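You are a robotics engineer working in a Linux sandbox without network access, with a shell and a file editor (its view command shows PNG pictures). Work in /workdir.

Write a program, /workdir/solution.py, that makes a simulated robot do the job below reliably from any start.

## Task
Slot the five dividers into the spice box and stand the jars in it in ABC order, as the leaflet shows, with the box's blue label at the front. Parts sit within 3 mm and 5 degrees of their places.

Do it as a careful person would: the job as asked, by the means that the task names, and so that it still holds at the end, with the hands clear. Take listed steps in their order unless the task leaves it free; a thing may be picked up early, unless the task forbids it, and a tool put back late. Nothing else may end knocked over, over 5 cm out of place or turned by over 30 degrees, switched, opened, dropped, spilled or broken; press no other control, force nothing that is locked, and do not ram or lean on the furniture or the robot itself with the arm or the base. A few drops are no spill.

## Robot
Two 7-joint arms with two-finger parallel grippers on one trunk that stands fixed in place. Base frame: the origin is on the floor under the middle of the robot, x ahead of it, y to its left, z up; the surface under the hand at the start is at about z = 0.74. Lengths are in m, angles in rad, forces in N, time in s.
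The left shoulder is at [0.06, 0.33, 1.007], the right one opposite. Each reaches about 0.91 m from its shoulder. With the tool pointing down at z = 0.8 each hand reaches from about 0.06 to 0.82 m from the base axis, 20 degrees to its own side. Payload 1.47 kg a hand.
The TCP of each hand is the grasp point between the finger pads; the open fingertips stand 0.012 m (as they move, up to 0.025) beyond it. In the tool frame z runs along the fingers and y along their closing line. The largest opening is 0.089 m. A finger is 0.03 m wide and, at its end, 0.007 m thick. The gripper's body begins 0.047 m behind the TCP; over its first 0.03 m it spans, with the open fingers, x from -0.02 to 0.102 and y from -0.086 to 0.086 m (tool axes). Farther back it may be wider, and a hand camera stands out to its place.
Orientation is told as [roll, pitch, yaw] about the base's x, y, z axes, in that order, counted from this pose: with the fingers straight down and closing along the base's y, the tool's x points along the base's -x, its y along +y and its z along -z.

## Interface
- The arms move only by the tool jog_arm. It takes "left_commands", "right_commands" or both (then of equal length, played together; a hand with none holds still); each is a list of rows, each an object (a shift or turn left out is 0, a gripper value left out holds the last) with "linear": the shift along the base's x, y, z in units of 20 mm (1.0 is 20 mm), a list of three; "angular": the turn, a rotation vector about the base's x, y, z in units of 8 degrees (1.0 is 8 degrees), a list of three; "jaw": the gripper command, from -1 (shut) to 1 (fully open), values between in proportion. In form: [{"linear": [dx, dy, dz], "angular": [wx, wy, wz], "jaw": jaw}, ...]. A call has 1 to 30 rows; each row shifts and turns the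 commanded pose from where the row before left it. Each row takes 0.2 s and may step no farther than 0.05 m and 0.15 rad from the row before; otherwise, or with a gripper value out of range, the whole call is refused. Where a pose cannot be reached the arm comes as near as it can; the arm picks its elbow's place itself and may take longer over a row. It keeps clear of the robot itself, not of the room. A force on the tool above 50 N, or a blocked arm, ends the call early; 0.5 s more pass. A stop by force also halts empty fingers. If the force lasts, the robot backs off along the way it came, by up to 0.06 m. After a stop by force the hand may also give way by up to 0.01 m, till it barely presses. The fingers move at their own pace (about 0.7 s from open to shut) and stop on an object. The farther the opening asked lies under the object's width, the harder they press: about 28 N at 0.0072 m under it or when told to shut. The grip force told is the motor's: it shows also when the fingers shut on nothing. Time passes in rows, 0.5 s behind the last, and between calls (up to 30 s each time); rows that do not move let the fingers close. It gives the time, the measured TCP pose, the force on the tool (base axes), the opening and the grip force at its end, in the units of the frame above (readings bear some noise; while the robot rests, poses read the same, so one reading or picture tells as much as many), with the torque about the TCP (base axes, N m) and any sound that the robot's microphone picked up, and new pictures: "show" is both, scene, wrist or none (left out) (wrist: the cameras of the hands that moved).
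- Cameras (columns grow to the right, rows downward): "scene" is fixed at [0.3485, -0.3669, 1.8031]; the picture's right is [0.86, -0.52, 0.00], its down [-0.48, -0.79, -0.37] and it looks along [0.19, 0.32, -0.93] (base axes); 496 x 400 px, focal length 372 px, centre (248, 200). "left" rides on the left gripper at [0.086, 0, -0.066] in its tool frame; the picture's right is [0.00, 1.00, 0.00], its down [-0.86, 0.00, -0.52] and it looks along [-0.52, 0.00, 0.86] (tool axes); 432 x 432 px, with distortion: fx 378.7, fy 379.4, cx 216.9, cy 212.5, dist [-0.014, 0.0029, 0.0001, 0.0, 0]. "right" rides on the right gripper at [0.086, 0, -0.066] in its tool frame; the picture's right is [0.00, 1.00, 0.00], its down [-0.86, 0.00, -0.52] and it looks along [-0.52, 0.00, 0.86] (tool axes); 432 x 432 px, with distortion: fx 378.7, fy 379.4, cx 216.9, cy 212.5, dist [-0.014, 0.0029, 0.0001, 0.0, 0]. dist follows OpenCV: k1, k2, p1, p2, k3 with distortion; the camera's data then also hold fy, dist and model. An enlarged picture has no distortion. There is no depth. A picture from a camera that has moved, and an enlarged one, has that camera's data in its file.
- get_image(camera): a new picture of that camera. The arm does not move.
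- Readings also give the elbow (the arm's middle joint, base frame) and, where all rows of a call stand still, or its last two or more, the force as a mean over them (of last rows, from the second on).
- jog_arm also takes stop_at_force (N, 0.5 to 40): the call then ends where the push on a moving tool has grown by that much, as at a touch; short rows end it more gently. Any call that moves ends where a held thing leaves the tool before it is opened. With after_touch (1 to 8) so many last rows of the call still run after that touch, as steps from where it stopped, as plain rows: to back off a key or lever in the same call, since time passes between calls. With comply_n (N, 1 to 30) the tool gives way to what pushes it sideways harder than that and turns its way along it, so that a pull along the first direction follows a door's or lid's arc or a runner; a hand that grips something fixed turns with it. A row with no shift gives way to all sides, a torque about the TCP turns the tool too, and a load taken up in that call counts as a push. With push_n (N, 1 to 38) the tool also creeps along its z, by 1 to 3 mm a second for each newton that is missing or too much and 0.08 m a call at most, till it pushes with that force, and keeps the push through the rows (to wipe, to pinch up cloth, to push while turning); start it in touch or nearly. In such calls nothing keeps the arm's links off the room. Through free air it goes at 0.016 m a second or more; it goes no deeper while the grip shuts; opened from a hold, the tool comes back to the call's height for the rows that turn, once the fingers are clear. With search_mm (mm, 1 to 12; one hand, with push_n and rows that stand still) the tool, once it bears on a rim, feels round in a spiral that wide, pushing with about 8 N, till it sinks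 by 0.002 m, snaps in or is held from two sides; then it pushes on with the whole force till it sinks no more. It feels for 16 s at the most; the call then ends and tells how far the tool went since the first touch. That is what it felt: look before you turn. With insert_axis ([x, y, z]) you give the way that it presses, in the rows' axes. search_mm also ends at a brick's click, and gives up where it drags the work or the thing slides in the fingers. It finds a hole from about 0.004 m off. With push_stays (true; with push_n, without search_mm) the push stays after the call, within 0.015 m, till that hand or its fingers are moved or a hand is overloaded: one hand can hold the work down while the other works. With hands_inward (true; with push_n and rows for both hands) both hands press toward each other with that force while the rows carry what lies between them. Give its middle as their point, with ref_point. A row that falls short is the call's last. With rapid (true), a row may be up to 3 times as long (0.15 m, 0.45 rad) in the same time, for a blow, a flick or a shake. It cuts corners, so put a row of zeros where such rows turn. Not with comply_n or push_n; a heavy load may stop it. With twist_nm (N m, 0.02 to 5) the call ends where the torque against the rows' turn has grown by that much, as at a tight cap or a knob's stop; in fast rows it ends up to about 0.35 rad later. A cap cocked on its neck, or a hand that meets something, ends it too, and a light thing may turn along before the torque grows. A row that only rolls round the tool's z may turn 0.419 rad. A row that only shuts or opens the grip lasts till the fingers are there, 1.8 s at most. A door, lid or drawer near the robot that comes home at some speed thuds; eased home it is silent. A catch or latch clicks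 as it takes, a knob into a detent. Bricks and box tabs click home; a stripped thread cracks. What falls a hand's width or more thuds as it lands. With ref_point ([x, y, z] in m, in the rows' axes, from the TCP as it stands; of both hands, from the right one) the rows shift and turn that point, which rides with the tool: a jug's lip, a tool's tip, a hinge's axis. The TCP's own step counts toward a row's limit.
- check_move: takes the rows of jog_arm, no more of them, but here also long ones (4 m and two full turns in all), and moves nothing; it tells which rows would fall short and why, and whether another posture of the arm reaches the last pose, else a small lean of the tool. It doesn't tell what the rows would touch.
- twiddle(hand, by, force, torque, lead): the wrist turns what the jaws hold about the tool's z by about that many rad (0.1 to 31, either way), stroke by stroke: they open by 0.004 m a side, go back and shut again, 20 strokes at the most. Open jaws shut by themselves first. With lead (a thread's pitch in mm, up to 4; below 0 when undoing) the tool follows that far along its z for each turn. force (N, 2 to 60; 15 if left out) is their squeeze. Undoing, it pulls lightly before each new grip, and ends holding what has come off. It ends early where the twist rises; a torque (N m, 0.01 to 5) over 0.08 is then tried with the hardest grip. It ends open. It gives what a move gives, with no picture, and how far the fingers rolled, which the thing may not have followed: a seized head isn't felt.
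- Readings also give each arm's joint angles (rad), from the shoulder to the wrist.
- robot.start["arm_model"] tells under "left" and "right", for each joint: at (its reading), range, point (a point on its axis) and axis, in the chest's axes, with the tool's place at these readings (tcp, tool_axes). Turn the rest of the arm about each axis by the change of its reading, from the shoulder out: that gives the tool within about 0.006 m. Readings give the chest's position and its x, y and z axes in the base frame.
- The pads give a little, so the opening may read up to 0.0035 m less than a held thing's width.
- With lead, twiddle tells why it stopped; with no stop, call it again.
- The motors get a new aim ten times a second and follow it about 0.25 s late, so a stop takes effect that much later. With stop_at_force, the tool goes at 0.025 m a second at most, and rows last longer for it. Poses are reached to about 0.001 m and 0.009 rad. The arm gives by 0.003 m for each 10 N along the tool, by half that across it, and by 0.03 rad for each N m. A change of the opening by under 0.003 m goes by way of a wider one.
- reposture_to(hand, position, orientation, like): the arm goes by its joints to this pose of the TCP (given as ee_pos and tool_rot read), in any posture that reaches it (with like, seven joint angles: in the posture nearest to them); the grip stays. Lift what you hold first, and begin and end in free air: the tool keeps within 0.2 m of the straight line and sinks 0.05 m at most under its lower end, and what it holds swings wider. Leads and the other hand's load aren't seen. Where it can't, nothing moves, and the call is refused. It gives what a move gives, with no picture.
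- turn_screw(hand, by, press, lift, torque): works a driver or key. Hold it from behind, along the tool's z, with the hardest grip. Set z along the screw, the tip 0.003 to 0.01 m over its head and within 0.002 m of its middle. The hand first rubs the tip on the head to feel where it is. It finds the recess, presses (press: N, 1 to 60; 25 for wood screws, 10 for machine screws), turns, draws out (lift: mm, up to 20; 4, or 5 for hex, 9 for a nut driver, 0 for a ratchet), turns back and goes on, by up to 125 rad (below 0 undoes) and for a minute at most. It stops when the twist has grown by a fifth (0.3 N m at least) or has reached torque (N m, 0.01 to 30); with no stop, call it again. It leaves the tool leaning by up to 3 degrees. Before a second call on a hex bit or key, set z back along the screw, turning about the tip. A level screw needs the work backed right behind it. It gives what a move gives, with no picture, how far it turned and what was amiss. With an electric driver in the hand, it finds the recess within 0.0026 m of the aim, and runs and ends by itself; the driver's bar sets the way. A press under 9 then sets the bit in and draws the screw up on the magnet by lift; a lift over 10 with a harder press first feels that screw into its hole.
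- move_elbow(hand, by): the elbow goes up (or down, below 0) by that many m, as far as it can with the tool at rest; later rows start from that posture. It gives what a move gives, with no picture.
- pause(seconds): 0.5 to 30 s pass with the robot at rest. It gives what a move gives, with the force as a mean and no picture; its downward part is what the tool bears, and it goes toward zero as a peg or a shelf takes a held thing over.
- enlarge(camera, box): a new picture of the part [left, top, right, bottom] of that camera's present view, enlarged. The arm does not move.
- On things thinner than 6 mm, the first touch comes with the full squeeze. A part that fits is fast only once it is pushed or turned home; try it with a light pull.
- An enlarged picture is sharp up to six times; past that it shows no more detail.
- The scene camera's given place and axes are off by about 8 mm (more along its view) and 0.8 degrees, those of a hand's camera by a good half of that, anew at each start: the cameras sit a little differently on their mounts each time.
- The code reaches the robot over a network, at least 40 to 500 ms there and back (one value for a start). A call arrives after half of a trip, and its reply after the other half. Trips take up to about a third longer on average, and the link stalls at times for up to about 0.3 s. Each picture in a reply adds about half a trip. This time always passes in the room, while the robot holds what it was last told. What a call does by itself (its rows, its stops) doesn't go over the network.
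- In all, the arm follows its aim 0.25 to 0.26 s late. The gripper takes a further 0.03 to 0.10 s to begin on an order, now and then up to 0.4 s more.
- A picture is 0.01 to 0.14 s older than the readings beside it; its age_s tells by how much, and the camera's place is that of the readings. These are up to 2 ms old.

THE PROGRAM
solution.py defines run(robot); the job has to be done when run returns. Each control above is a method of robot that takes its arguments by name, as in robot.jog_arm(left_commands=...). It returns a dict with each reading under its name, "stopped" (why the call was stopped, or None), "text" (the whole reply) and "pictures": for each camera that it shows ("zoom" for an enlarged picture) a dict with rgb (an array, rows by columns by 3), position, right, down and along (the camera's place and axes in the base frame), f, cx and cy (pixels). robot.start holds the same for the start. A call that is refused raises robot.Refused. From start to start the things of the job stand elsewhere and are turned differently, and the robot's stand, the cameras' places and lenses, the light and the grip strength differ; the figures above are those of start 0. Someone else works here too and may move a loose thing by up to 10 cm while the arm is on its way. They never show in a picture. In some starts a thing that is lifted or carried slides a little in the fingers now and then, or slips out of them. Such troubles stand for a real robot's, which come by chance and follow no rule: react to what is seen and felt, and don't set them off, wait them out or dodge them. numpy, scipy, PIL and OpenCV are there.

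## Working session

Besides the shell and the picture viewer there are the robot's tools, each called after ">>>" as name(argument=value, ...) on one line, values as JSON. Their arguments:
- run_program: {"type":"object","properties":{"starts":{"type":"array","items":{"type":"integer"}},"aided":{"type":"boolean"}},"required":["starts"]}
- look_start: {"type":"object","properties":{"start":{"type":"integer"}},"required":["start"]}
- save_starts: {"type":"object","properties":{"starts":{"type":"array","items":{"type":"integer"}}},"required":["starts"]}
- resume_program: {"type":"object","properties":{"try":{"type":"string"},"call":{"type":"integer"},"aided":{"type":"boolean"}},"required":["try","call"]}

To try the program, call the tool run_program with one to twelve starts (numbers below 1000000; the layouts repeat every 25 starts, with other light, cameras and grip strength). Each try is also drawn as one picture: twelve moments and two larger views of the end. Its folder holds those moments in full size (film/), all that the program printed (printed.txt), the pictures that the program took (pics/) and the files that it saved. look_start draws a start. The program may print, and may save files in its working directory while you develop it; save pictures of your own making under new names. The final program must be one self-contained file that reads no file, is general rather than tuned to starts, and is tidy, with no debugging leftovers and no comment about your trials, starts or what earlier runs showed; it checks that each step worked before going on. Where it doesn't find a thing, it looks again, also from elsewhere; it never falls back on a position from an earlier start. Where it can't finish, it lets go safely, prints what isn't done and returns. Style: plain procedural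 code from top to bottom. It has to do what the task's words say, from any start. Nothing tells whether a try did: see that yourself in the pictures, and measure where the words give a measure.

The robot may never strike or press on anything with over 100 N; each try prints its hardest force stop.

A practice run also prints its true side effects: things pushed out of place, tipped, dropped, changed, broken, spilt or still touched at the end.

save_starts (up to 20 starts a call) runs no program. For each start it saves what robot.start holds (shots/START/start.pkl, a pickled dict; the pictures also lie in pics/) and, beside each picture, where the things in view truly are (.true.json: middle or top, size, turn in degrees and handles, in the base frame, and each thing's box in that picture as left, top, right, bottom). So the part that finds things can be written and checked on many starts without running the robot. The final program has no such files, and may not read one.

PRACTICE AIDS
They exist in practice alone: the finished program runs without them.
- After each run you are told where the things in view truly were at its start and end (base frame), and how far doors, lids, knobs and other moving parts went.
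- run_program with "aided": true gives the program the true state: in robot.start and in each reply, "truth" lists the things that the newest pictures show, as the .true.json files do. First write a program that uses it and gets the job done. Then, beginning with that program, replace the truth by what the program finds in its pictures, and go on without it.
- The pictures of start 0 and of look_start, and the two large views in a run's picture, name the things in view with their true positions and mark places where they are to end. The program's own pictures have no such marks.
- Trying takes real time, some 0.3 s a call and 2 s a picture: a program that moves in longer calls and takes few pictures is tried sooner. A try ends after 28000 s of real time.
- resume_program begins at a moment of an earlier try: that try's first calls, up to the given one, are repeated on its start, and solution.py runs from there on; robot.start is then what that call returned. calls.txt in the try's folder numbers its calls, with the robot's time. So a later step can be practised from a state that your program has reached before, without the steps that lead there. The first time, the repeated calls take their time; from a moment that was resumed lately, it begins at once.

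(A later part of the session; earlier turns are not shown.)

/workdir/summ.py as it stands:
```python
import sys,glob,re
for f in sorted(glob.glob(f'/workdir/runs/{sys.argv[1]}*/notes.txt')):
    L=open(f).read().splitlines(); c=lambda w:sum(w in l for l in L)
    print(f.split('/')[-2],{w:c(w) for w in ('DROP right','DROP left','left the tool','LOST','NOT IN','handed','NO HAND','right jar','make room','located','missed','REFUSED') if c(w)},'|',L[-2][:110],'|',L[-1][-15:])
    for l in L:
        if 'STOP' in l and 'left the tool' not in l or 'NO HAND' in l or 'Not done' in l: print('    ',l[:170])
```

>>> run_program(starts=[500,501,502,503,504,505,506,507,508,509,510,511], aided=false)

```text
start 500: the program ran to its end; ended at 898 s after 391 calls; force stops 0; side effects: none; picture: runs/035_start500/film.png
truly, at the start (base frame, m): spice box middle [0.623, -0.129, 0.766], turned 153.0 degrees; long divider middle [0.605, -0.427, 0.766], turned -102.0 degrees; long divider middle [0.527, -0.411, 0.766], turned -102.0 degrees; short divider middle [0.488, -0.403, 0.766], turned -102.0 degrees; short divider middle [0.566, -0.419, 0.766], turned -102.0 degrees; short divider middle [0.644, -0.435, 0.766], turned -102.0 degrees; anise jar middle [0.639, 0.228, 0.779], turned -104.0 degrees; basil jar middle [0.808, 0.104, 0.779], turned -105.0 degrees; chilli jar middle [0.545, 0.303, 0.779], turned -87.0 degrees; dill jar middle [0.632, 0.078, 0.779], turned -93.0 degrees; fennel jar middle [0.757, 0.314, 0.779], turned -69.0 degrees; ginger jar middle [0.534, 0.057, 0.779], turned 175.0 degrees; mace jar middle [0.66, 0.309, 0.779], turned -73.0 degrees; nutmeg jar middle [0.43, 0.13, 0.779], turned -109.0 degrees; pepper jar middle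 [0.73, 0.102, 0.779], turned -79.0 degrees; salt jar middle [0.619, 0.152, 0.779], turned -121.0 degrees
truly, at the end (base frame, m): spice box middle [0.428, -0.109, 0.766], turned -90.0 degrees; long divider middle [0.399, -0.108, 0.772], turned -90.0 degrees; long divider middle [0.457, -0.109, 0.772], turned -90.0 degrees; short divider middle [0.428, -0.051, 0.772], turned 180.0 degrees; short divider middle [0.428, -0.108, 0.772], turned 180.0 degrees; short divider middle [0.427, -0.166, 0.772], turned 180.0 degrees; anise jar middle [0.486, -0.02, 0.791], turned -91.0 degrees; basil jar middle [0.486, -0.079, 0.791], turned -90.0 degrees; chilli jar middle [0.486, -0.138, 0.791], turned -91.0 degrees; dill jar middle [0.485, -0.196, 0.791], turned -90.0 degrees; fennel jar middle [0.427, -0.022, 0.791], turned -90.0 degrees; ginger jar middle [0.427, -0.08, 0.791], turned -90.0 degrees; mace jar middle [0.427, -0.137, 0.791], turned -89.0 degrees; nutmeg jar middle [0.428, -0.195, 0.791], turned -91.0 degrees; pepper jar middle [0.369, -0.021, 0.791], turned -90.0 degrees; salt jar middle [0.371, -0.079, 0.791], turned -90.0 degrees

start 501: the program ran to its end; ended at 888 s after 408 calls; force stops 0; side effects: none; picture: runs/035_start501/film.png
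truly, at the start (base frame, m): spice box middle [0.62, -0.105, 0.766], turned -88.0 degrees; long divider middle [0.537, -0.399, 0.766], turned -118.0 degrees; long divider middle [0.466, -0.362, 0.766], turned -118.0 degrees; short divider middle [0.431, -0.343, 0.766], turned -118.0 degrees; short divider middle [0.502, -0.381, 0.766], turned -118.0 degrees; short divider middle [0.573, -0.418, 0.766], turned -118.0 degrees; anise jar middle [0.641, 0.243, 0.779], turned 81.0 degrees; basil jar middle [0.759, 0.152, 0.779], turned -36.0 degrees; chilli jar middle [0.481, 0.292, 0.779], turned -140.0 degrees; dill jar middle [0.644, 0.067, 0.779], turned -110.0 degrees; fennel jar middle [0.816, 0.263, 0.779], turned -60.0 degrees; ginger jar middle [0.457, 0.026, 0.779], turned -82.0 degrees; mace jar middle [0.603, 0.355, 0.779], turned -87.0 degrees; nutmeg jar middle [0.474, 0.182, 0.779], turned -65.0 degrees; pepper jar middle [0.712, 0.074, 0.779], turned -104.0 degrees; salt jar middle [0.57, 0.078, 0.779], turned -96.0 degrees
truly, at the end (base frame, m): spice box middle [0.454, -0.08, 0.766], turned -90.0 degrees; long divider middle [0.424, -0.08, 0.772], turned -90.0 degrees; long divider middle [0.482, -0.08, 0.772], turned -90.0 degrees; short divider middle [0.453, -0.021, 0.772], turned 180.0 degrees; short divider middle [0.453, -0.079, 0.772], turned 180.0 degrees; short divider middle [0.453, -0.138, 0.772], turned 180.0 degrees; anise jar middle [0.512, 0.007, 0.791], turned -90.0 degrees; basil jar middle [0.512, -0.051, 0.791], turned -90.0 degrees; chilli jar middle [0.512, -0.109, 0.791], turned -90.0 degrees; dill jar middle [0.511, -0.167, 0.791], turned -90.0 degrees; fennel jar middle [0.454, 0.007, 0.791], turned -90.0 degrees;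 ginger jar middle [0.453, -0.051, 0.791], turned -89.0 degrees; mace jar middle [0.453, -0.109, 0.791], turned -89.0 degrees; nutmeg jar middle [0.453, -0.167, 0.791], turned -90.0 degrees; pepper jar middle [0.396, 0.007, 0.791], turned -91.0 degrees; salt jar middle [0.396, -0.05, 0.791], turned -90.0 degrees

start 502: the program ran to its end; ended at 1053 s after 525 calls; force stops 0; side effects: none; picture: runs/035_start502/film.png
truly, at the start (base frame, m): spice box middle [0.691, -0.124, 0.766], turned -84.0 degrees; long divider middle [0.684, -0.441, 0.766], turned -113.0 degrees; long divider middle [0.611, -0.409, 0.766], turned -113.0 degrees; short divider middle [0.574, -0.393, 0.766], turned -113.0 degrees; short divider middle [0.648, -0.425, 0.766], turned -113.0 degrees; short divider middle [0.721, -0.456, 0.766], turned -113.0 degrees; anise jar middle [0.682, 0.242, 0.779], turned -91.0 degrees; basil jar middle [0.803, 0.158, 0.779], turned -99.0 degrees; chilli jar middle [0.61, 0.325, 0.779], turned 47.0 degrees; dill jar middle [0.684, 0.073, 0.779], turned -103.0 degrees; fennel jar middle [0.843, 0.222, 0.779], turned -90.0 degrees; ginger jar middle [0.534, 0.086, 0.779], turned -84.0 degrees; mace jar middle [0.756, 0.315, 0.779], turned -111.0 degrees; nutmeg jar middle [0.614, 0.234, 0.779], turned -122.0 degrees; pepper jar middle [0.791, 0.082, 0.779], turned -134.0 degrees; salt jar middle [0.608, 0.082, 0.779], turned -96.0 degrees
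truly, at the end (base frame, m): spice box middle [0.457, -0.082, 0.766], turned -90.0 degrees; long divider middle [0.429, -0.081, 0.772], turned -91.0 degrees; long divider middle [0.487, -0.082, 0.772], turned -91.0 degrees; short divider middle [0.458, -0.024, 0.772], turned 180.0 degrees; short divider middle [0.458, -0.082, 0.772], turned 180.0 degrees; short divider middle [0.458, -0.14, 0.772], turned 179.0 degrees; anise jar middle [0.517, 0.005, 0.791], turned -90.0 degrees; basil jar middle [0.515, -0.053, 0.791], turned -91.0 degrees; chilli jar middle [0.515, -0.11, 0.791], turned -90.0 degrees; dill jar middle [0.515, -0.17, 0.791], turned -91.0 degrees; fennel jar middle [0.458, 0.006, 0.791], turned -90.0 degrees; ginger jar middle [0.459, -0.052, 0.791], turned -90.0 degrees; mace jar middle [0.458, -0.111, 0.791], turned -89.0 degrees; nutmeg jar middle [0.458, -0.168, 0.791], turned -91.0 degrees; pepper jar middle [0.401, 0.004, 0.791], turned -90.0 degrees; salt jar middle [0.399, -0.052, 0.791], turned -91.0 degrees

start 503: the program ran to its end; ended at 1068 s after 464 calls; force stops 0; side effects: none; picture: runs/035_start503/film.png
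truly, at the start (base frame, m): spice box middle [0.574, -0.117, 0.766], turned -97.0 degrees; long divider middle [0.694, -0.405, 0.766], turned -102.0 degrees; long divider middle [0.615, -0.389, 0.766], turned -102.0 degrees; short divider middle [0.576, -0.381, 0.766], turned -102.0 degrees; short divider middle [0.654, -0.397, 0.766], turned -102.0 degrees; short divider middle [0.733, -0.413, 0.766], turned -102.0 degrees; anise jar middle [0.645, 0.241, 0.779], turned -79.0 degrees; basil jar middle [0.73, 0.144, 0.779], turned -118.0 degrees; chilli jar middle [0.431, 0.227, 0.779], turned -76.0 degrees; dill jar middle [0.632, 0.072, 0.779], turned -75.0 degrees; fennel jar middle [0.849, 0.226, 0.779], turned -98.0 degrees; ginger jar middle [0.52, 0.082, 0.779], turned -116.0 degrees; mace jar middle [0.558, 0.328, 0.779], turned -80.0 degrees; nutmeg jar middle [0.568, 0.225, 0.779], turned -120.0 degrees; pepper jar middle [0.768, 0.025, 0.779], turned -102.0 degrees; salt jar middle [0.635, 0.151, 0.779], turned -114.0 degrees
truly, at the end (base frame, m): spice box middle [0.459, -0.08, 0.766], turned -91.0 degrees; long divider middle [0.43, -0.08, 0.772], turned -91.0 degrees; long divider middle [0.488, -0.08, 0.772], turned -91.0 degrees; short divider middle [0.459, -0.022, 0.772], turned 180.0 degrees; short divider middle [0.459, -0.08, 0.772], turned 179.0 degrees; short divider middle [0.459, -0.138, 0.772], turned 179.0 degrees; anise jar middle [0.517, 0.006, 0.791], turned -90.0 degrees; basil jar middle [0.517, -0.053, 0.791], turned -90.0 degrees; chilli jar middle [0.517, -0.11, 0.791], turned -90.0 degrees; dill jar middle [0.516, -0.168, 0.791], turned -90.0 degrees; fennel jar middle [0.46, 0.006, 0.791], turned -91.0 degrees; ginger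 jar middle [0.459, -0.051, 0.791], turned -91.0 degrees; mace jar middle [0.458, -0.108, 0.791], turned -90.0 degrees; nutmeg jar middle [0.457, -0.167, 0.791], turned -91.0 degrees; pepper jar middle [0.4, 0.008, 0.791], turned -91.0 degrees; salt jar middle [0.401, -0.051, 0.791], turned -90.0 degrees

start 504: the program ran to its end; ended at 915 s after 450 calls; force stops 0; side effects: none; picture: runs/035_start504/film.png
truly, at the start (base frame, m): spice box middle [0.692, -0.115, 0.766], turned -96.0 degrees; long divider middle [0.641, -0.4, 0.766], turned -85.0 degrees; long divider middle [0.561, -0.407, 0.766], turned -85.0 degrees; short divider middle [0.521, -0.41, 0.766], turned -85.0 degrees; short divider middle [0.601, -0.404, 0.766], turned -85.0 degrees; short divider middle [0.681, -0.397, 0.766], turned -85.0 degrees; anise jar middle [0.744, 0.231, 0.779], turned -92.0 degrees; basil jar middle [0.876, 0.16, 0.779], turned -126.0 degrees; chilli jar middle [0.582, 0.269, 0.779], turned -96.0 degrees; dill jar middle [0.731, 0.07, 0.779], turned -105.0 degrees; fennel jar middle [0.83, 0.341, 0.779], turned -56.0 degrees; ginger jar middle [0.623, 0.067, 0.779], turned -97.0 degrees; mace jar middle [0.721, 0.342, 0.779], turned -58.0 degrees; nutmeg jar middle [0.664, 0.222, 0.779], turned -99.0 degrees; pepper jar middle [0.876, -0.04, 0.779], turned 173.0 degrees; salt jar middle [0.735, 0.146, 0.779], turned -133.0 degrees
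truly, at the end (base frame, m): spice box middle [0.456, -0.081, 0.766], turned -91.0 degrees; long divider middle [0.428, -0.081, 0.772], turned 89.0 degrees; long divider middle [0.485, -0.082, 0.772], turned 89.0 degrees; short divider middle [0.457, -0.023, 0.772], turned -1.0 degrees; short divider middle [0.456, -0.081, 0.772], turned -1.0 degrees; short divider middle [0.456, -0.139, 0.772], turned -1.0 degrees; anise jar middle [0.516, 0.005, 0.791], turned -91.0 degrees; basil jar middle [0.514, -0.053, 0.791], turned -91.0 degrees; chilli jar middle [0.514, -0.111, 0.791], turned -91.0 degrees; dill jar middle [0.513, -0.17, 0.791], turned -91.0 degrees; fennel jar middle [0.457, 0.006, 0.791], turned -91.0 degrees; ginger jar middle [0.457, -0.052, 0.791], turned -91.0 degrees; mace jar middle [0.456, -0.11, 0.791], turned -90.0 degrees; nutmeg jar middle [0.454, -0.169, 0.791], turned -91.0 degrees; pepper jar middle [0.399, 0.007, 0.791], turned -91.0 degrees; salt jar middle [0.398, -0.051, 0.791], turned -91.0 degrees

start 505: the program ran to its end; ended at 994 s after 454 calls; force stops 0; side effects: none; picture: runs/035_start505/film.png
truly, at the start (base frame, m): spice box middle [0.622, -0.063, 0.766], turned -85.0 degrees; long divider middle [0.599, -0.349, 0.766], turned -68.0 degrees; long divider middle [0.525, -0.379, 0.766], turned -68.0 degrees; short divider middle [0.488, -0.394, 0.766], turned -68.0 degrees; short divider middle [0.562, -0.364, 0.766], turned -68.0 degrees; short divider middle [0.637, -0.334, 0.766], turned -68.0 degrees; anise jar middle [0.685, 0.283, 0.779], turned -91.0 degrees; basil jar middle [0.761, 0.21, 0.779], turned -92.0 degrees; chilli jar middle [0.553, 0.409, 0.779], turned -179.0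 degrees; dill jar middle [0.69, 0.12, 0.779], turned -108.0 degrees; fennel jar middle [0.872, 0.356, 0.779], turned -44.0 degrees; ginger jar middle [0.537, 0.124, 0.779], turned -90.0 degrees; mace jar middle [0.708, 0.405, 0.779], turned -64.0 degrees; nutmeg jar middle [0.606, 0.306, 0.779], turned -93.0 degrees; pepper jar middle [0.763, 0.126, 0.779], turned 67.0 degrees; salt jar middle [0.68, 0.214, 0.779], turned -135.0 degrees
truly, at the end (base frame, m): spice box middle [0.5, -0.037, 0.766], turned -91.0 degrees; long divider middle [0.471, -0.037, 0.772], turned 89.0 degrees; long divider middle [0.529, -0.037, 0.772], turned 89.0 degrees; short divider middle [0.501, 0.021, 0.772], turned -1.0 degrees; short divider middle [0.5, -0.037, 0.772], turned -1.0 degrees; short divider middle [0.5, -0.095, 0.772], turned -1.0 degrees; anise jar middle [0.558, 0.049, 0.791], turned -91.0 degrees; basil jar middle [0.559, -0.009, 0.791], turned -91.0 degrees; chilli jar middle [0.558, -0.067, 0.791], turned -90.0 degrees; dill jar middle [0.557, -0.124, 0.791], turned -91.0 degrees; fennel jar middle [0.501, 0.049, 0.791], turned -91.0 degrees; ginger jar middle [0.5, -0.008, 0.791], turned -91.0 degrees; mace jar middle [0.499, -0.065, 0.791], turned -90.0 degrees; nutmeg jar middle [0.5, -0.124, 0.791], turned -91.0 degrees; pepper jar middle [0.442, 0.051, 0.791], turned -90.0 degrees; salt jar middle [0.442, -0.007, 0.791], turned -91.0 degrees

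start 506: the program ran to its end; ended at 889 s after 432 calls; force stops 0; side effects: none; picture: runs/035_start506/film.png
truly, at the start (base frame, m): spice box middle [0.61, -0.138, 0.766], turned -95.0 degrees; long divider middle [0.647, -0.431, 0.766], turned -64.0 degrees; long divider middle [0.575, -0.467, 0.766], turned -64.0 degrees; short divider middle [0.539, -0.484, 0.766], turned -64.0 degrees; short divider middle [0.611, -0.449, 0.766], turned -64.0 degrees; short divider middle [0.683, -0.414, 0.766], turned -64.0 degrees; anise jar middle [0.64, 0.227, 0.779], turned -88.0 degrees; basil jar middle [0.732, 0.166, 0.779], turned -77.0 degrees; chilli jar middle [0.437, 0.272, 0.779], turned -138.0 degrees; dill jar middle [0.641, 0.055, 0.779], turned -111.0 degrees; fennel jar middle [0.802, 0.239, 0.779], turned -55.0 degrees; ginger jar middle [0.463, -0.03, 0.779], turned -7.0 degrees; mace jar middle [0.728, 0.334, 0.779], turned -36.0 degrees; nutmeg jar middle [0.473, 0.162, 0.779], turned -136.0 degrees; pepper jar middle [0.718, 0.079, 0.779], turned -116.0 degrees; salt jar middle [0.632, 0.157, 0.779], turned -130.0 degrees
truly, at the end (base frame, m): spice box middle [0.426, -0.111, 0.766], turned -91.0 degrees; long divider middle [0.397, -0.111, 0.772], turned 89.0 degrees; long divider middle [0.455, -0.111, 0.772], turned 89.0 degrees; short divider middle [0.427, -0.053, 0.772], turned -1.0 degrees; short divider middle [0.426, -0.111, 0.772], turned 0.0 degrees; short divider middle [0.426, -0.169, 0.772], turned -1.0 degrees; anise jar middle [0.485, -0.024, 0.791], turned -90.0 degrees; basil jar middle [0.485, -0.084, 0.791], turned -90.0 degrees; chilli jar middle [0.484, -0.141, 0.791], turned -90.0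 degrees; dill jar middle [0.484, -0.199, 0.791], turned -90.0 degrees; fennel jar middle [0.428, -0.026, 0.791], turned -91.0 degrees; ginger jar middle [0.427, -0.082, 0.791], turned -91.0 degrees; mace jar middle [0.426, -0.141, 0.791], turned -90.0 degrees; nutmeg jar middle [0.426, -0.199, 0.791], turned -90.0 degrees; pepper jar middle [0.37, -0.024, 0.791], turned -91.0 degrees; salt jar middle [0.368, -0.081, 0.791], turned -90.0 degrees

start 507: the program ran to its end; ended at 802 s after 376 calls; force stops 0; side effects: none; picture: runs/035_start507/film.png
truly, at the start (base frame, m): spice box middle [0.593, -0.011, 0.766], turned -80.0 degrees; long divider middle [0.583, -0.275, 0.766], turned -59.0 degrees; long divider middle [0.514, -0.316, 0.766], turned -59.0 degrees; short divider middle [0.48, -0.337, 0.766], turned -59.0 degrees; short divider middle [0.549, -0.296, 0.766], turned -59.0 degrees; short divider middle [0.617, -0.255, 0.766], turned -59.0 degrees; anise jar middle [0.639, 0.334, 0.779], turned -97.0 degrees; basil jar middle [0.812, 0.185, 0.779], turned -71.0 degrees; chilli jar middle [0.476, 0.412, 0.779], turned -113.0 degrees; dill jar middle [0.634, 0.173, 0.779], turned -103.0 degrees; fennel jar middle [0.804, 0.345, 0.779], turned 99.0 degrees; ginger jar middle [0.556, 0.186, 0.779], turned -100.0 degrees; mace jar middle [0.646, 0.44, 0.779], turned 41.0 degrees; nutmeg jar middle [0.473, 0.288, 0.779], turned -90.0 degrees; pepper jar middle [0.724, 0.167, 0.779], turned -88.0 degrees; salt jar middle [0.628, 0.258, 0.779], turned -118.0 degrees
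truly, at the end (base frame, m): spice box middle [0.53, -0.005, 0.766], turned -90.0 degrees; long divider middle [0.501, -0.005, 0.772], turned 90.0 degrees; long divider middle [0.559, -0.005, 0.772], turned 90.0 degrees; short divider middle [0.53, 0.053, 0.772], turned 0.0 degrees; short divider middle [0.531, -0.005, 0.772], turned 0.0 degrees; short divider middle [0.531, -0.063, 0.772], turned 0.0 degrees; anise jar middle [0.588, 0.082, 0.791], turned -90.0 degrees; basil jar middle [0.588, 0.024, 0.791], turned -90.0 degrees; chilli jar middle [0.588, -0.034, 0.791], turned -90.0 degrees; dill jar middle [0.587, -0.092, 0.791], turned -90.0 degrees; fennel jar middle [0.529, 0.082, 0.791], turned -90.0 degrees; ginger jar middle [0.529, 0.025, 0.791], turned -89.0 degrees; mace jar middle [0.53, -0.034, 0.791], turned -90.0 degrees; nutmeg jar middle [0.529, -0.092, 0.791], turned -90.0 degrees; pepper jar middle [0.472, 0.081, 0.791], turned -90.0 degrees; salt jar middle [0.472, 0.024, 0.791], turned -90.0 degrees

start 508: the program ran to its end; ended at 1173 s after 566 calls; force stops 0; side effects: none; picture: runs/035_start508/film.png
truly, at the start (base frame, m): spice box middle [0.694, 0.02, 0.766], turned -93.0 degrees; long divider middle [0.611, -0.249, 0.766], turned -52.0 degrees; long divider middle [0.548, -0.298, 0.766], turned -52.0 degrees; short divider middle [0.516, -0.322, 0.766], turned -52.0 degrees; short divider middle [0.58, -0.274, 0.766], turned -52.0 degrees; short divider middle [0.643, -0.225, 0.766], turned -52.0 degrees; anise jar middle [0.679, 0.368, 0.779], turned -91.0 degrees; basil jar middle [0.755, 0.298, 0.779], turned -92.0 degrees; chilli jar middle [0.552, 0.434, 0.779], turned 166.0 degrees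; dill jar middle [0.673, 0.209, 0.779], turned -118.0 degrees; fennel jar middle [0.79, 0.498, 0.779], turned -73.0 degrees; ginger jar middle [0.514, 0.129, 0.779], turned 175.0 degrees; mace jar middle [0.679, 0.465, 0.779], turned -59.0 degrees; nutmeg jar middle [0.531, 0.367, 0.779], turned -97.0 degrees; pepper jar middle [0.785, 0.236, 0.779], turned -96.0 degrees; salt jar middle [0.563, 0.208, 0.779], turned -122.0 degrees
truly, at the end (base frame, m): spice box middle [0.53, 0.011, 0.766], turned -90.0 degrees; long divider middle [0.501, 0.011, 0.772], turned 91.0 degrees; long divider middle [0.559, 0.011, 0.772], turned 91.0 degrees; short divider middle [0.53, 0.069, 0.772], turned 0.0 degrees; short divider middle [0.53, 0.011, 0.772], turned 0.0 degrees; short divider middle [0.531, -0.046, 0.772], turned 0.0 degrees; anise jar middle [0.589, 0.098, 0.791], turned -90.0 degrees; basil jar middle [0.589, 0.039, 0.791], turned -91.0 degrees; chilli jar middle [0.588, -0.017, 0.791], turned -89.0 degrees; dill jar middle [0.589, -0.075, 0.791], turned -90.0 degrees; fennel jar middle [0.529, 0.098, 0.791], turned -90.0 degrees; ginger jar middle [0.531, 0.041, 0.791], turned -89.0 degrees; mace jar middle [0.531, -0.019, 0.791], turned -89.0 degrees; nutmeg jar middle [0.531, -0.076, 0.791], turned -90.0 degrees; pepper jar middle [0.471, 0.098, 0.791], turned -89.0 degrees; salt jar middle [0.472, 0.04, 0.791], turned -90.0 degrees

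start 509: the program ran to its end; ended at 984 s after 438 calls; force stops 0; side effects: none; picture: runs/035_start509/film.png
truly, at the start (base frame, m): spice box middle [0.628, -0.165, 0.766], turned -78.0 degrees; long divider middle [0.672, -0.469, 0.766], turned -113.0 degrees; long divider middle [0.598, -0.437, 0.766], turned -113.0 degrees; short divider middle [0.561, -0.421, 0.766], turned -113.0 degrees; short divider middle [0.635, -0.453, 0.766], turned -113.0 degrees; short divider middle [0.708, -0.484, 0.766], turned -113.0 degrees; anise jar middle [0.68, 0.191, 0.779], turned -84.0 degrees; basil jar middle [0.775, 0.118, 0.779], turned -92.0 degrees; chilli jar middle [0.521, 0.216, 0.779], turned -133.0 degrees; dill jar middle [0.687, 0.027, 0.779], turned -15.0 degrees; fennel jar middle [0.852, 0.22, 0.779], turned -76.0 degrees; ginger jar middle [0.517, 0.029, 0.779], turned -78.0 degrees; mace jar middle [0.677, 0.295, 0.779], turned -91.0 degrees; nutmeg jar middle [0.525, 0.109, 0.779], turned -109.0 degrees; pepper jar middle [0.777, 0.044, 0.779], turned -97.0 degrees; salt jar middle [0.69, 0.105, 0.779], turned -108.0 degrees
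truly, at the end (base frame, m): spice box middle [0.441, -0.095, 0.766], turned -90.0 degrees; long divider middle [0.413, -0.095, 0.772], turned -90.0 degrees; long divider middle [0.471, -0.095, 0.772], turned -90.0 degrees; short divider middle [0.442, -0.037, 0.772], turned 180.0 degrees; short divider middle [0.441, -0.096, 0.772], turned 180.0 degrees; short divider middle [0.441, -0.154, 0.772], turned 180.0 degrees; anise jar middle [0.501, -0.008, 0.791], turned -89.0 degrees; basil jar middle [0.5, -0.067, 0.791], turned -91.0 degrees; chilli jar middle [0.5, -0.125, 0.791], turned -91.0 degrees; dill jar middle [0.501, -0.183, 0.791], turned -90.0 degrees; fennel jar middle [0.442, -0.009, 0.791], turned -90.0 degrees; ginger jar middle [0.443, -0.066, 0.791], turned -90.0 degrees; mace jar middle [0.443, -0.124, 0.791], turned -89.0 degrees; nutmeg jar middle [0.442, -0.182, 0.791], turned -91.0 degrees; pepper jar middle [0.384, -0.009, 0.791], turned -90.0 degrees; salt jar middle [0.385, -0.066, 0.791], turned -90.0 degrees

start 510: the program ran to its end; ended at 926 s after 433 calls; force stops 0; side effects: none; picture: runs/035_start510/film.png
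truly, at the start (base frame, m): spice box middle [0.653, -0.074, 0.766], turned -94.0 degrees; long divider middle [0.564, -0.383, 0.766], turned -116.0 degrees; long divider middle [0.492, -0.348, 0.766], turned -116.0 degrees; short divider middle [0.456, -0.33, 0.766], turned -116.0 degrees; short divider middle [0.528, -0.365, 0.766], turned -116.0 degrees; short divider middle [0.6, -0.401, 0.766], turned -116.0 degrees; anise jar middle [0.635, 0.285, 0.779], turned -85.0 degrees; basil jar middle [0.723, 0.194, 0.779], turned -96.0 degrees; chilli jar middle [0.474, 0.321, 0.779], turned -90.0 degrees; dill jar middle [0.624, 0.1, 0.779], turned -101.0 degrees; fennel jar middle [0.849, 0.34, 0.779], turned -64.0 degrees; ginger jar middle [0.474, 0.021, 0.779], turned -125.0 degrees; mace jar middle [0.593, 0.404, 0.779], turned 171.0 degrees; nutmeg jar middle [0.549, 0.305, 0.779], turned -106.0 degrees; pepper jar middle [0.728, 0.101, 0.779], turned -122.0 degrees; salt jar middle [0.629, 0.18, 0.779], turned -102.0 degrees
truly, at the end (base frame, m): spice box middle [0.482, -0.05, 0.766], turned -90.0 degrees; long divider middle [0.453, -0.05, 0.772], turned -90.0 degrees; long divider middle [0.511, -0.05, 0.772], turned -90.0 degrees; short divider middle [0.481, 0.008, 0.772], turned -180.0 degrees; short divider middle [0.481, -0.05, 0.772], turned -180.0 degrees; short divider middle [0.482, -0.108, 0.772], turned -180.0 degrees; anise jar middle [0.538, 0.038, 0.791], turned -90.0 degrees; basil jar middle [0.539, -0.02, 0.791], turned -90.0 degrees; chilli jar middle [0.539, -0.078, 0.791], turned -90.0 degrees; dill jar middle [0.54, -0.136, 0.791], turned -89.0 degrees; fennel jar middle [0.481, 0.037, 0.791], turned -90.0 degrees; ginger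 jar middle [0.481, -0.022, 0.791], turned -90.0 degrees; mace jar middle [0.482, -0.078, 0.791], turned -89.0 degrees; nutmeg jar middle [0.481, -0.138, 0.791], turned -89.0 degrees; pepper jar middle [0.423, 0.037, 0.791], turned -90.0 degrees; salt jar middle [0.423, -0.022, 0.791], turned -90.0 degrees

start 511: the program ran to its end; ended at 822 s after 371 calls; force stops 0; side effects: none; picture: runs/035_start511/film.png
truly, at the start (base frame, m): spice box middle [0.641, -0.044, 0.766], turned -90.0 degrees; long divider middle [0.601, -0.327, 0.766], turned -110.0 degrees; long divider middle [0.526, -0.299, 0.766], turned -110.0 degrees; short divider middle [0.489, -0.285, 0.766], turned -110.0 degrees; short divider middle [0.564, -0.313, 0.766], turned -110.0 degrees; short divider middle [0.639, -0.341, 0.766], turned -110.0 degrees; anise jar middle [0.636, 0.343, 0.779], turned -84.0 degrees; basil jar middle [0.72, 0.259, 0.779], turned -90.0 degrees; chilli jar middle [0.535, 0.41, 0.779], turned -81.0 degrees; dill jar middle [0.636, 0.167, 0.779], turned -113.0 degrees; fennel jar middle [0.796, 0.406, 0.779], turned -42.0 degrees; ginger jar middle [0.529, 0.16, 0.779], turned -93.0 degrees; mace jar middle [0.606, 0.45, 0.779], turned -90.0 degrees; nutmeg jar middle [0.556, 0.322, 0.779], turned -120.0 degrees; pepper jar middle [0.764, 0.2, 0.779], turned -94.0 degrees; salt jar middle [0.646, 0.252, 0.779], turned -122.0 degrees
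truly, at the end (base frame, m): spice box middle [0.529, -0.007, 0.766], turned -91.0 degrees; long divider middle [0.5, -0.007, 0.772], turned -91.0 degrees; long divider middle [0.558, -0.007, 0.772], turned -91.0 degrees; short divider middle [0.53, 0.051, 0.772], turned 179.0 degrees; short divider middle [0.529, -0.007, 0.772], turned 179.0 degrees; short divider middle [0.528, -0.065, 0.772], turned 179.0 degrees; anise jar middle [0.589, 0.079, 0.791], turned -91.0 degrees; basil jar middle [0.588, 0.022, 0.791], turned -91.0 degrees; chilli jar middle [0.587, -0.037, 0.791], turned -91.0 degrees; dill jar middle [0.586, -0.096, 0.791], turned -90.0 degrees; fennel jar middle [0.53, 0.079, 0.791], turned -91.0 degrees; ginger jar middle [0.53, 0.021, 0.791], turned -90.0 degrees; mace jar middle [0.529, -0.037, 0.791], turned -91.0 degrees; nutmeg jar middle [0.529, -0.094, 0.791], turned -91.0 degrees; pepper jar middle [0.473, 0.081, 0.791], turned -91.0 degrees; salt jar middle [0.472, 0.022, 0.791], turned -91.0 degrees
```

```bash
cd /workdir; python summ.py 035; cat runs/035_*/printed.txt | head -20; ls runs/035_start500/film
```

```text
035_start500 {} | [892 c390 v89] final [] 1.6 | ] real time 758
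035_start501 {} | [883 c407 v92] final [] 1.4 | ] real time 758
035_start502 {} | [1047 c524 v110] final [] 1.7 | ] real time 930
035_start503 {'left the tool': 1, 'LOST': 1, 'right jar': 2, 'located': 2} | [1062 c463 v108] final [] 1.5 | ] real time 942
035_start504 {} | [909 c449 v95] final [] 1.4 | ] real time 796
035_start505 {'left the tool': 1, 'LOST': 1, 'located': 1} | [988 c453 v102] final [] 1.4 | ] real time 873
035_start506 {} | [883 c431 v93] final [] 1.9 | ] real time 801
035_start507 {} | [797 c375 v86] final [] 1.1 | ] real time 696
035_start508 {'left the tool': 4, 'LOST': 4, 'right jar': 2, 'located': 3} | [1168 c565 v129] final [] 1.5 |  real time 1059
035_start509 {} | [978 c437 v95] final [] 1.9 | ] real time 839
035_start510 {} | [921 c432 v89] final [] 1.9 | ] real time 841
035_start511 {} | [817 c370 v86] final [] 1.3 | ] real time 717
00_0s.png
01_28s.png
02_73s.png
03_111s.png
04_158s.png
05_200s.png
06_291s.png
07_362s.png
08_508s.png
09_632s.png
10_830s.png
11_898s.png
```

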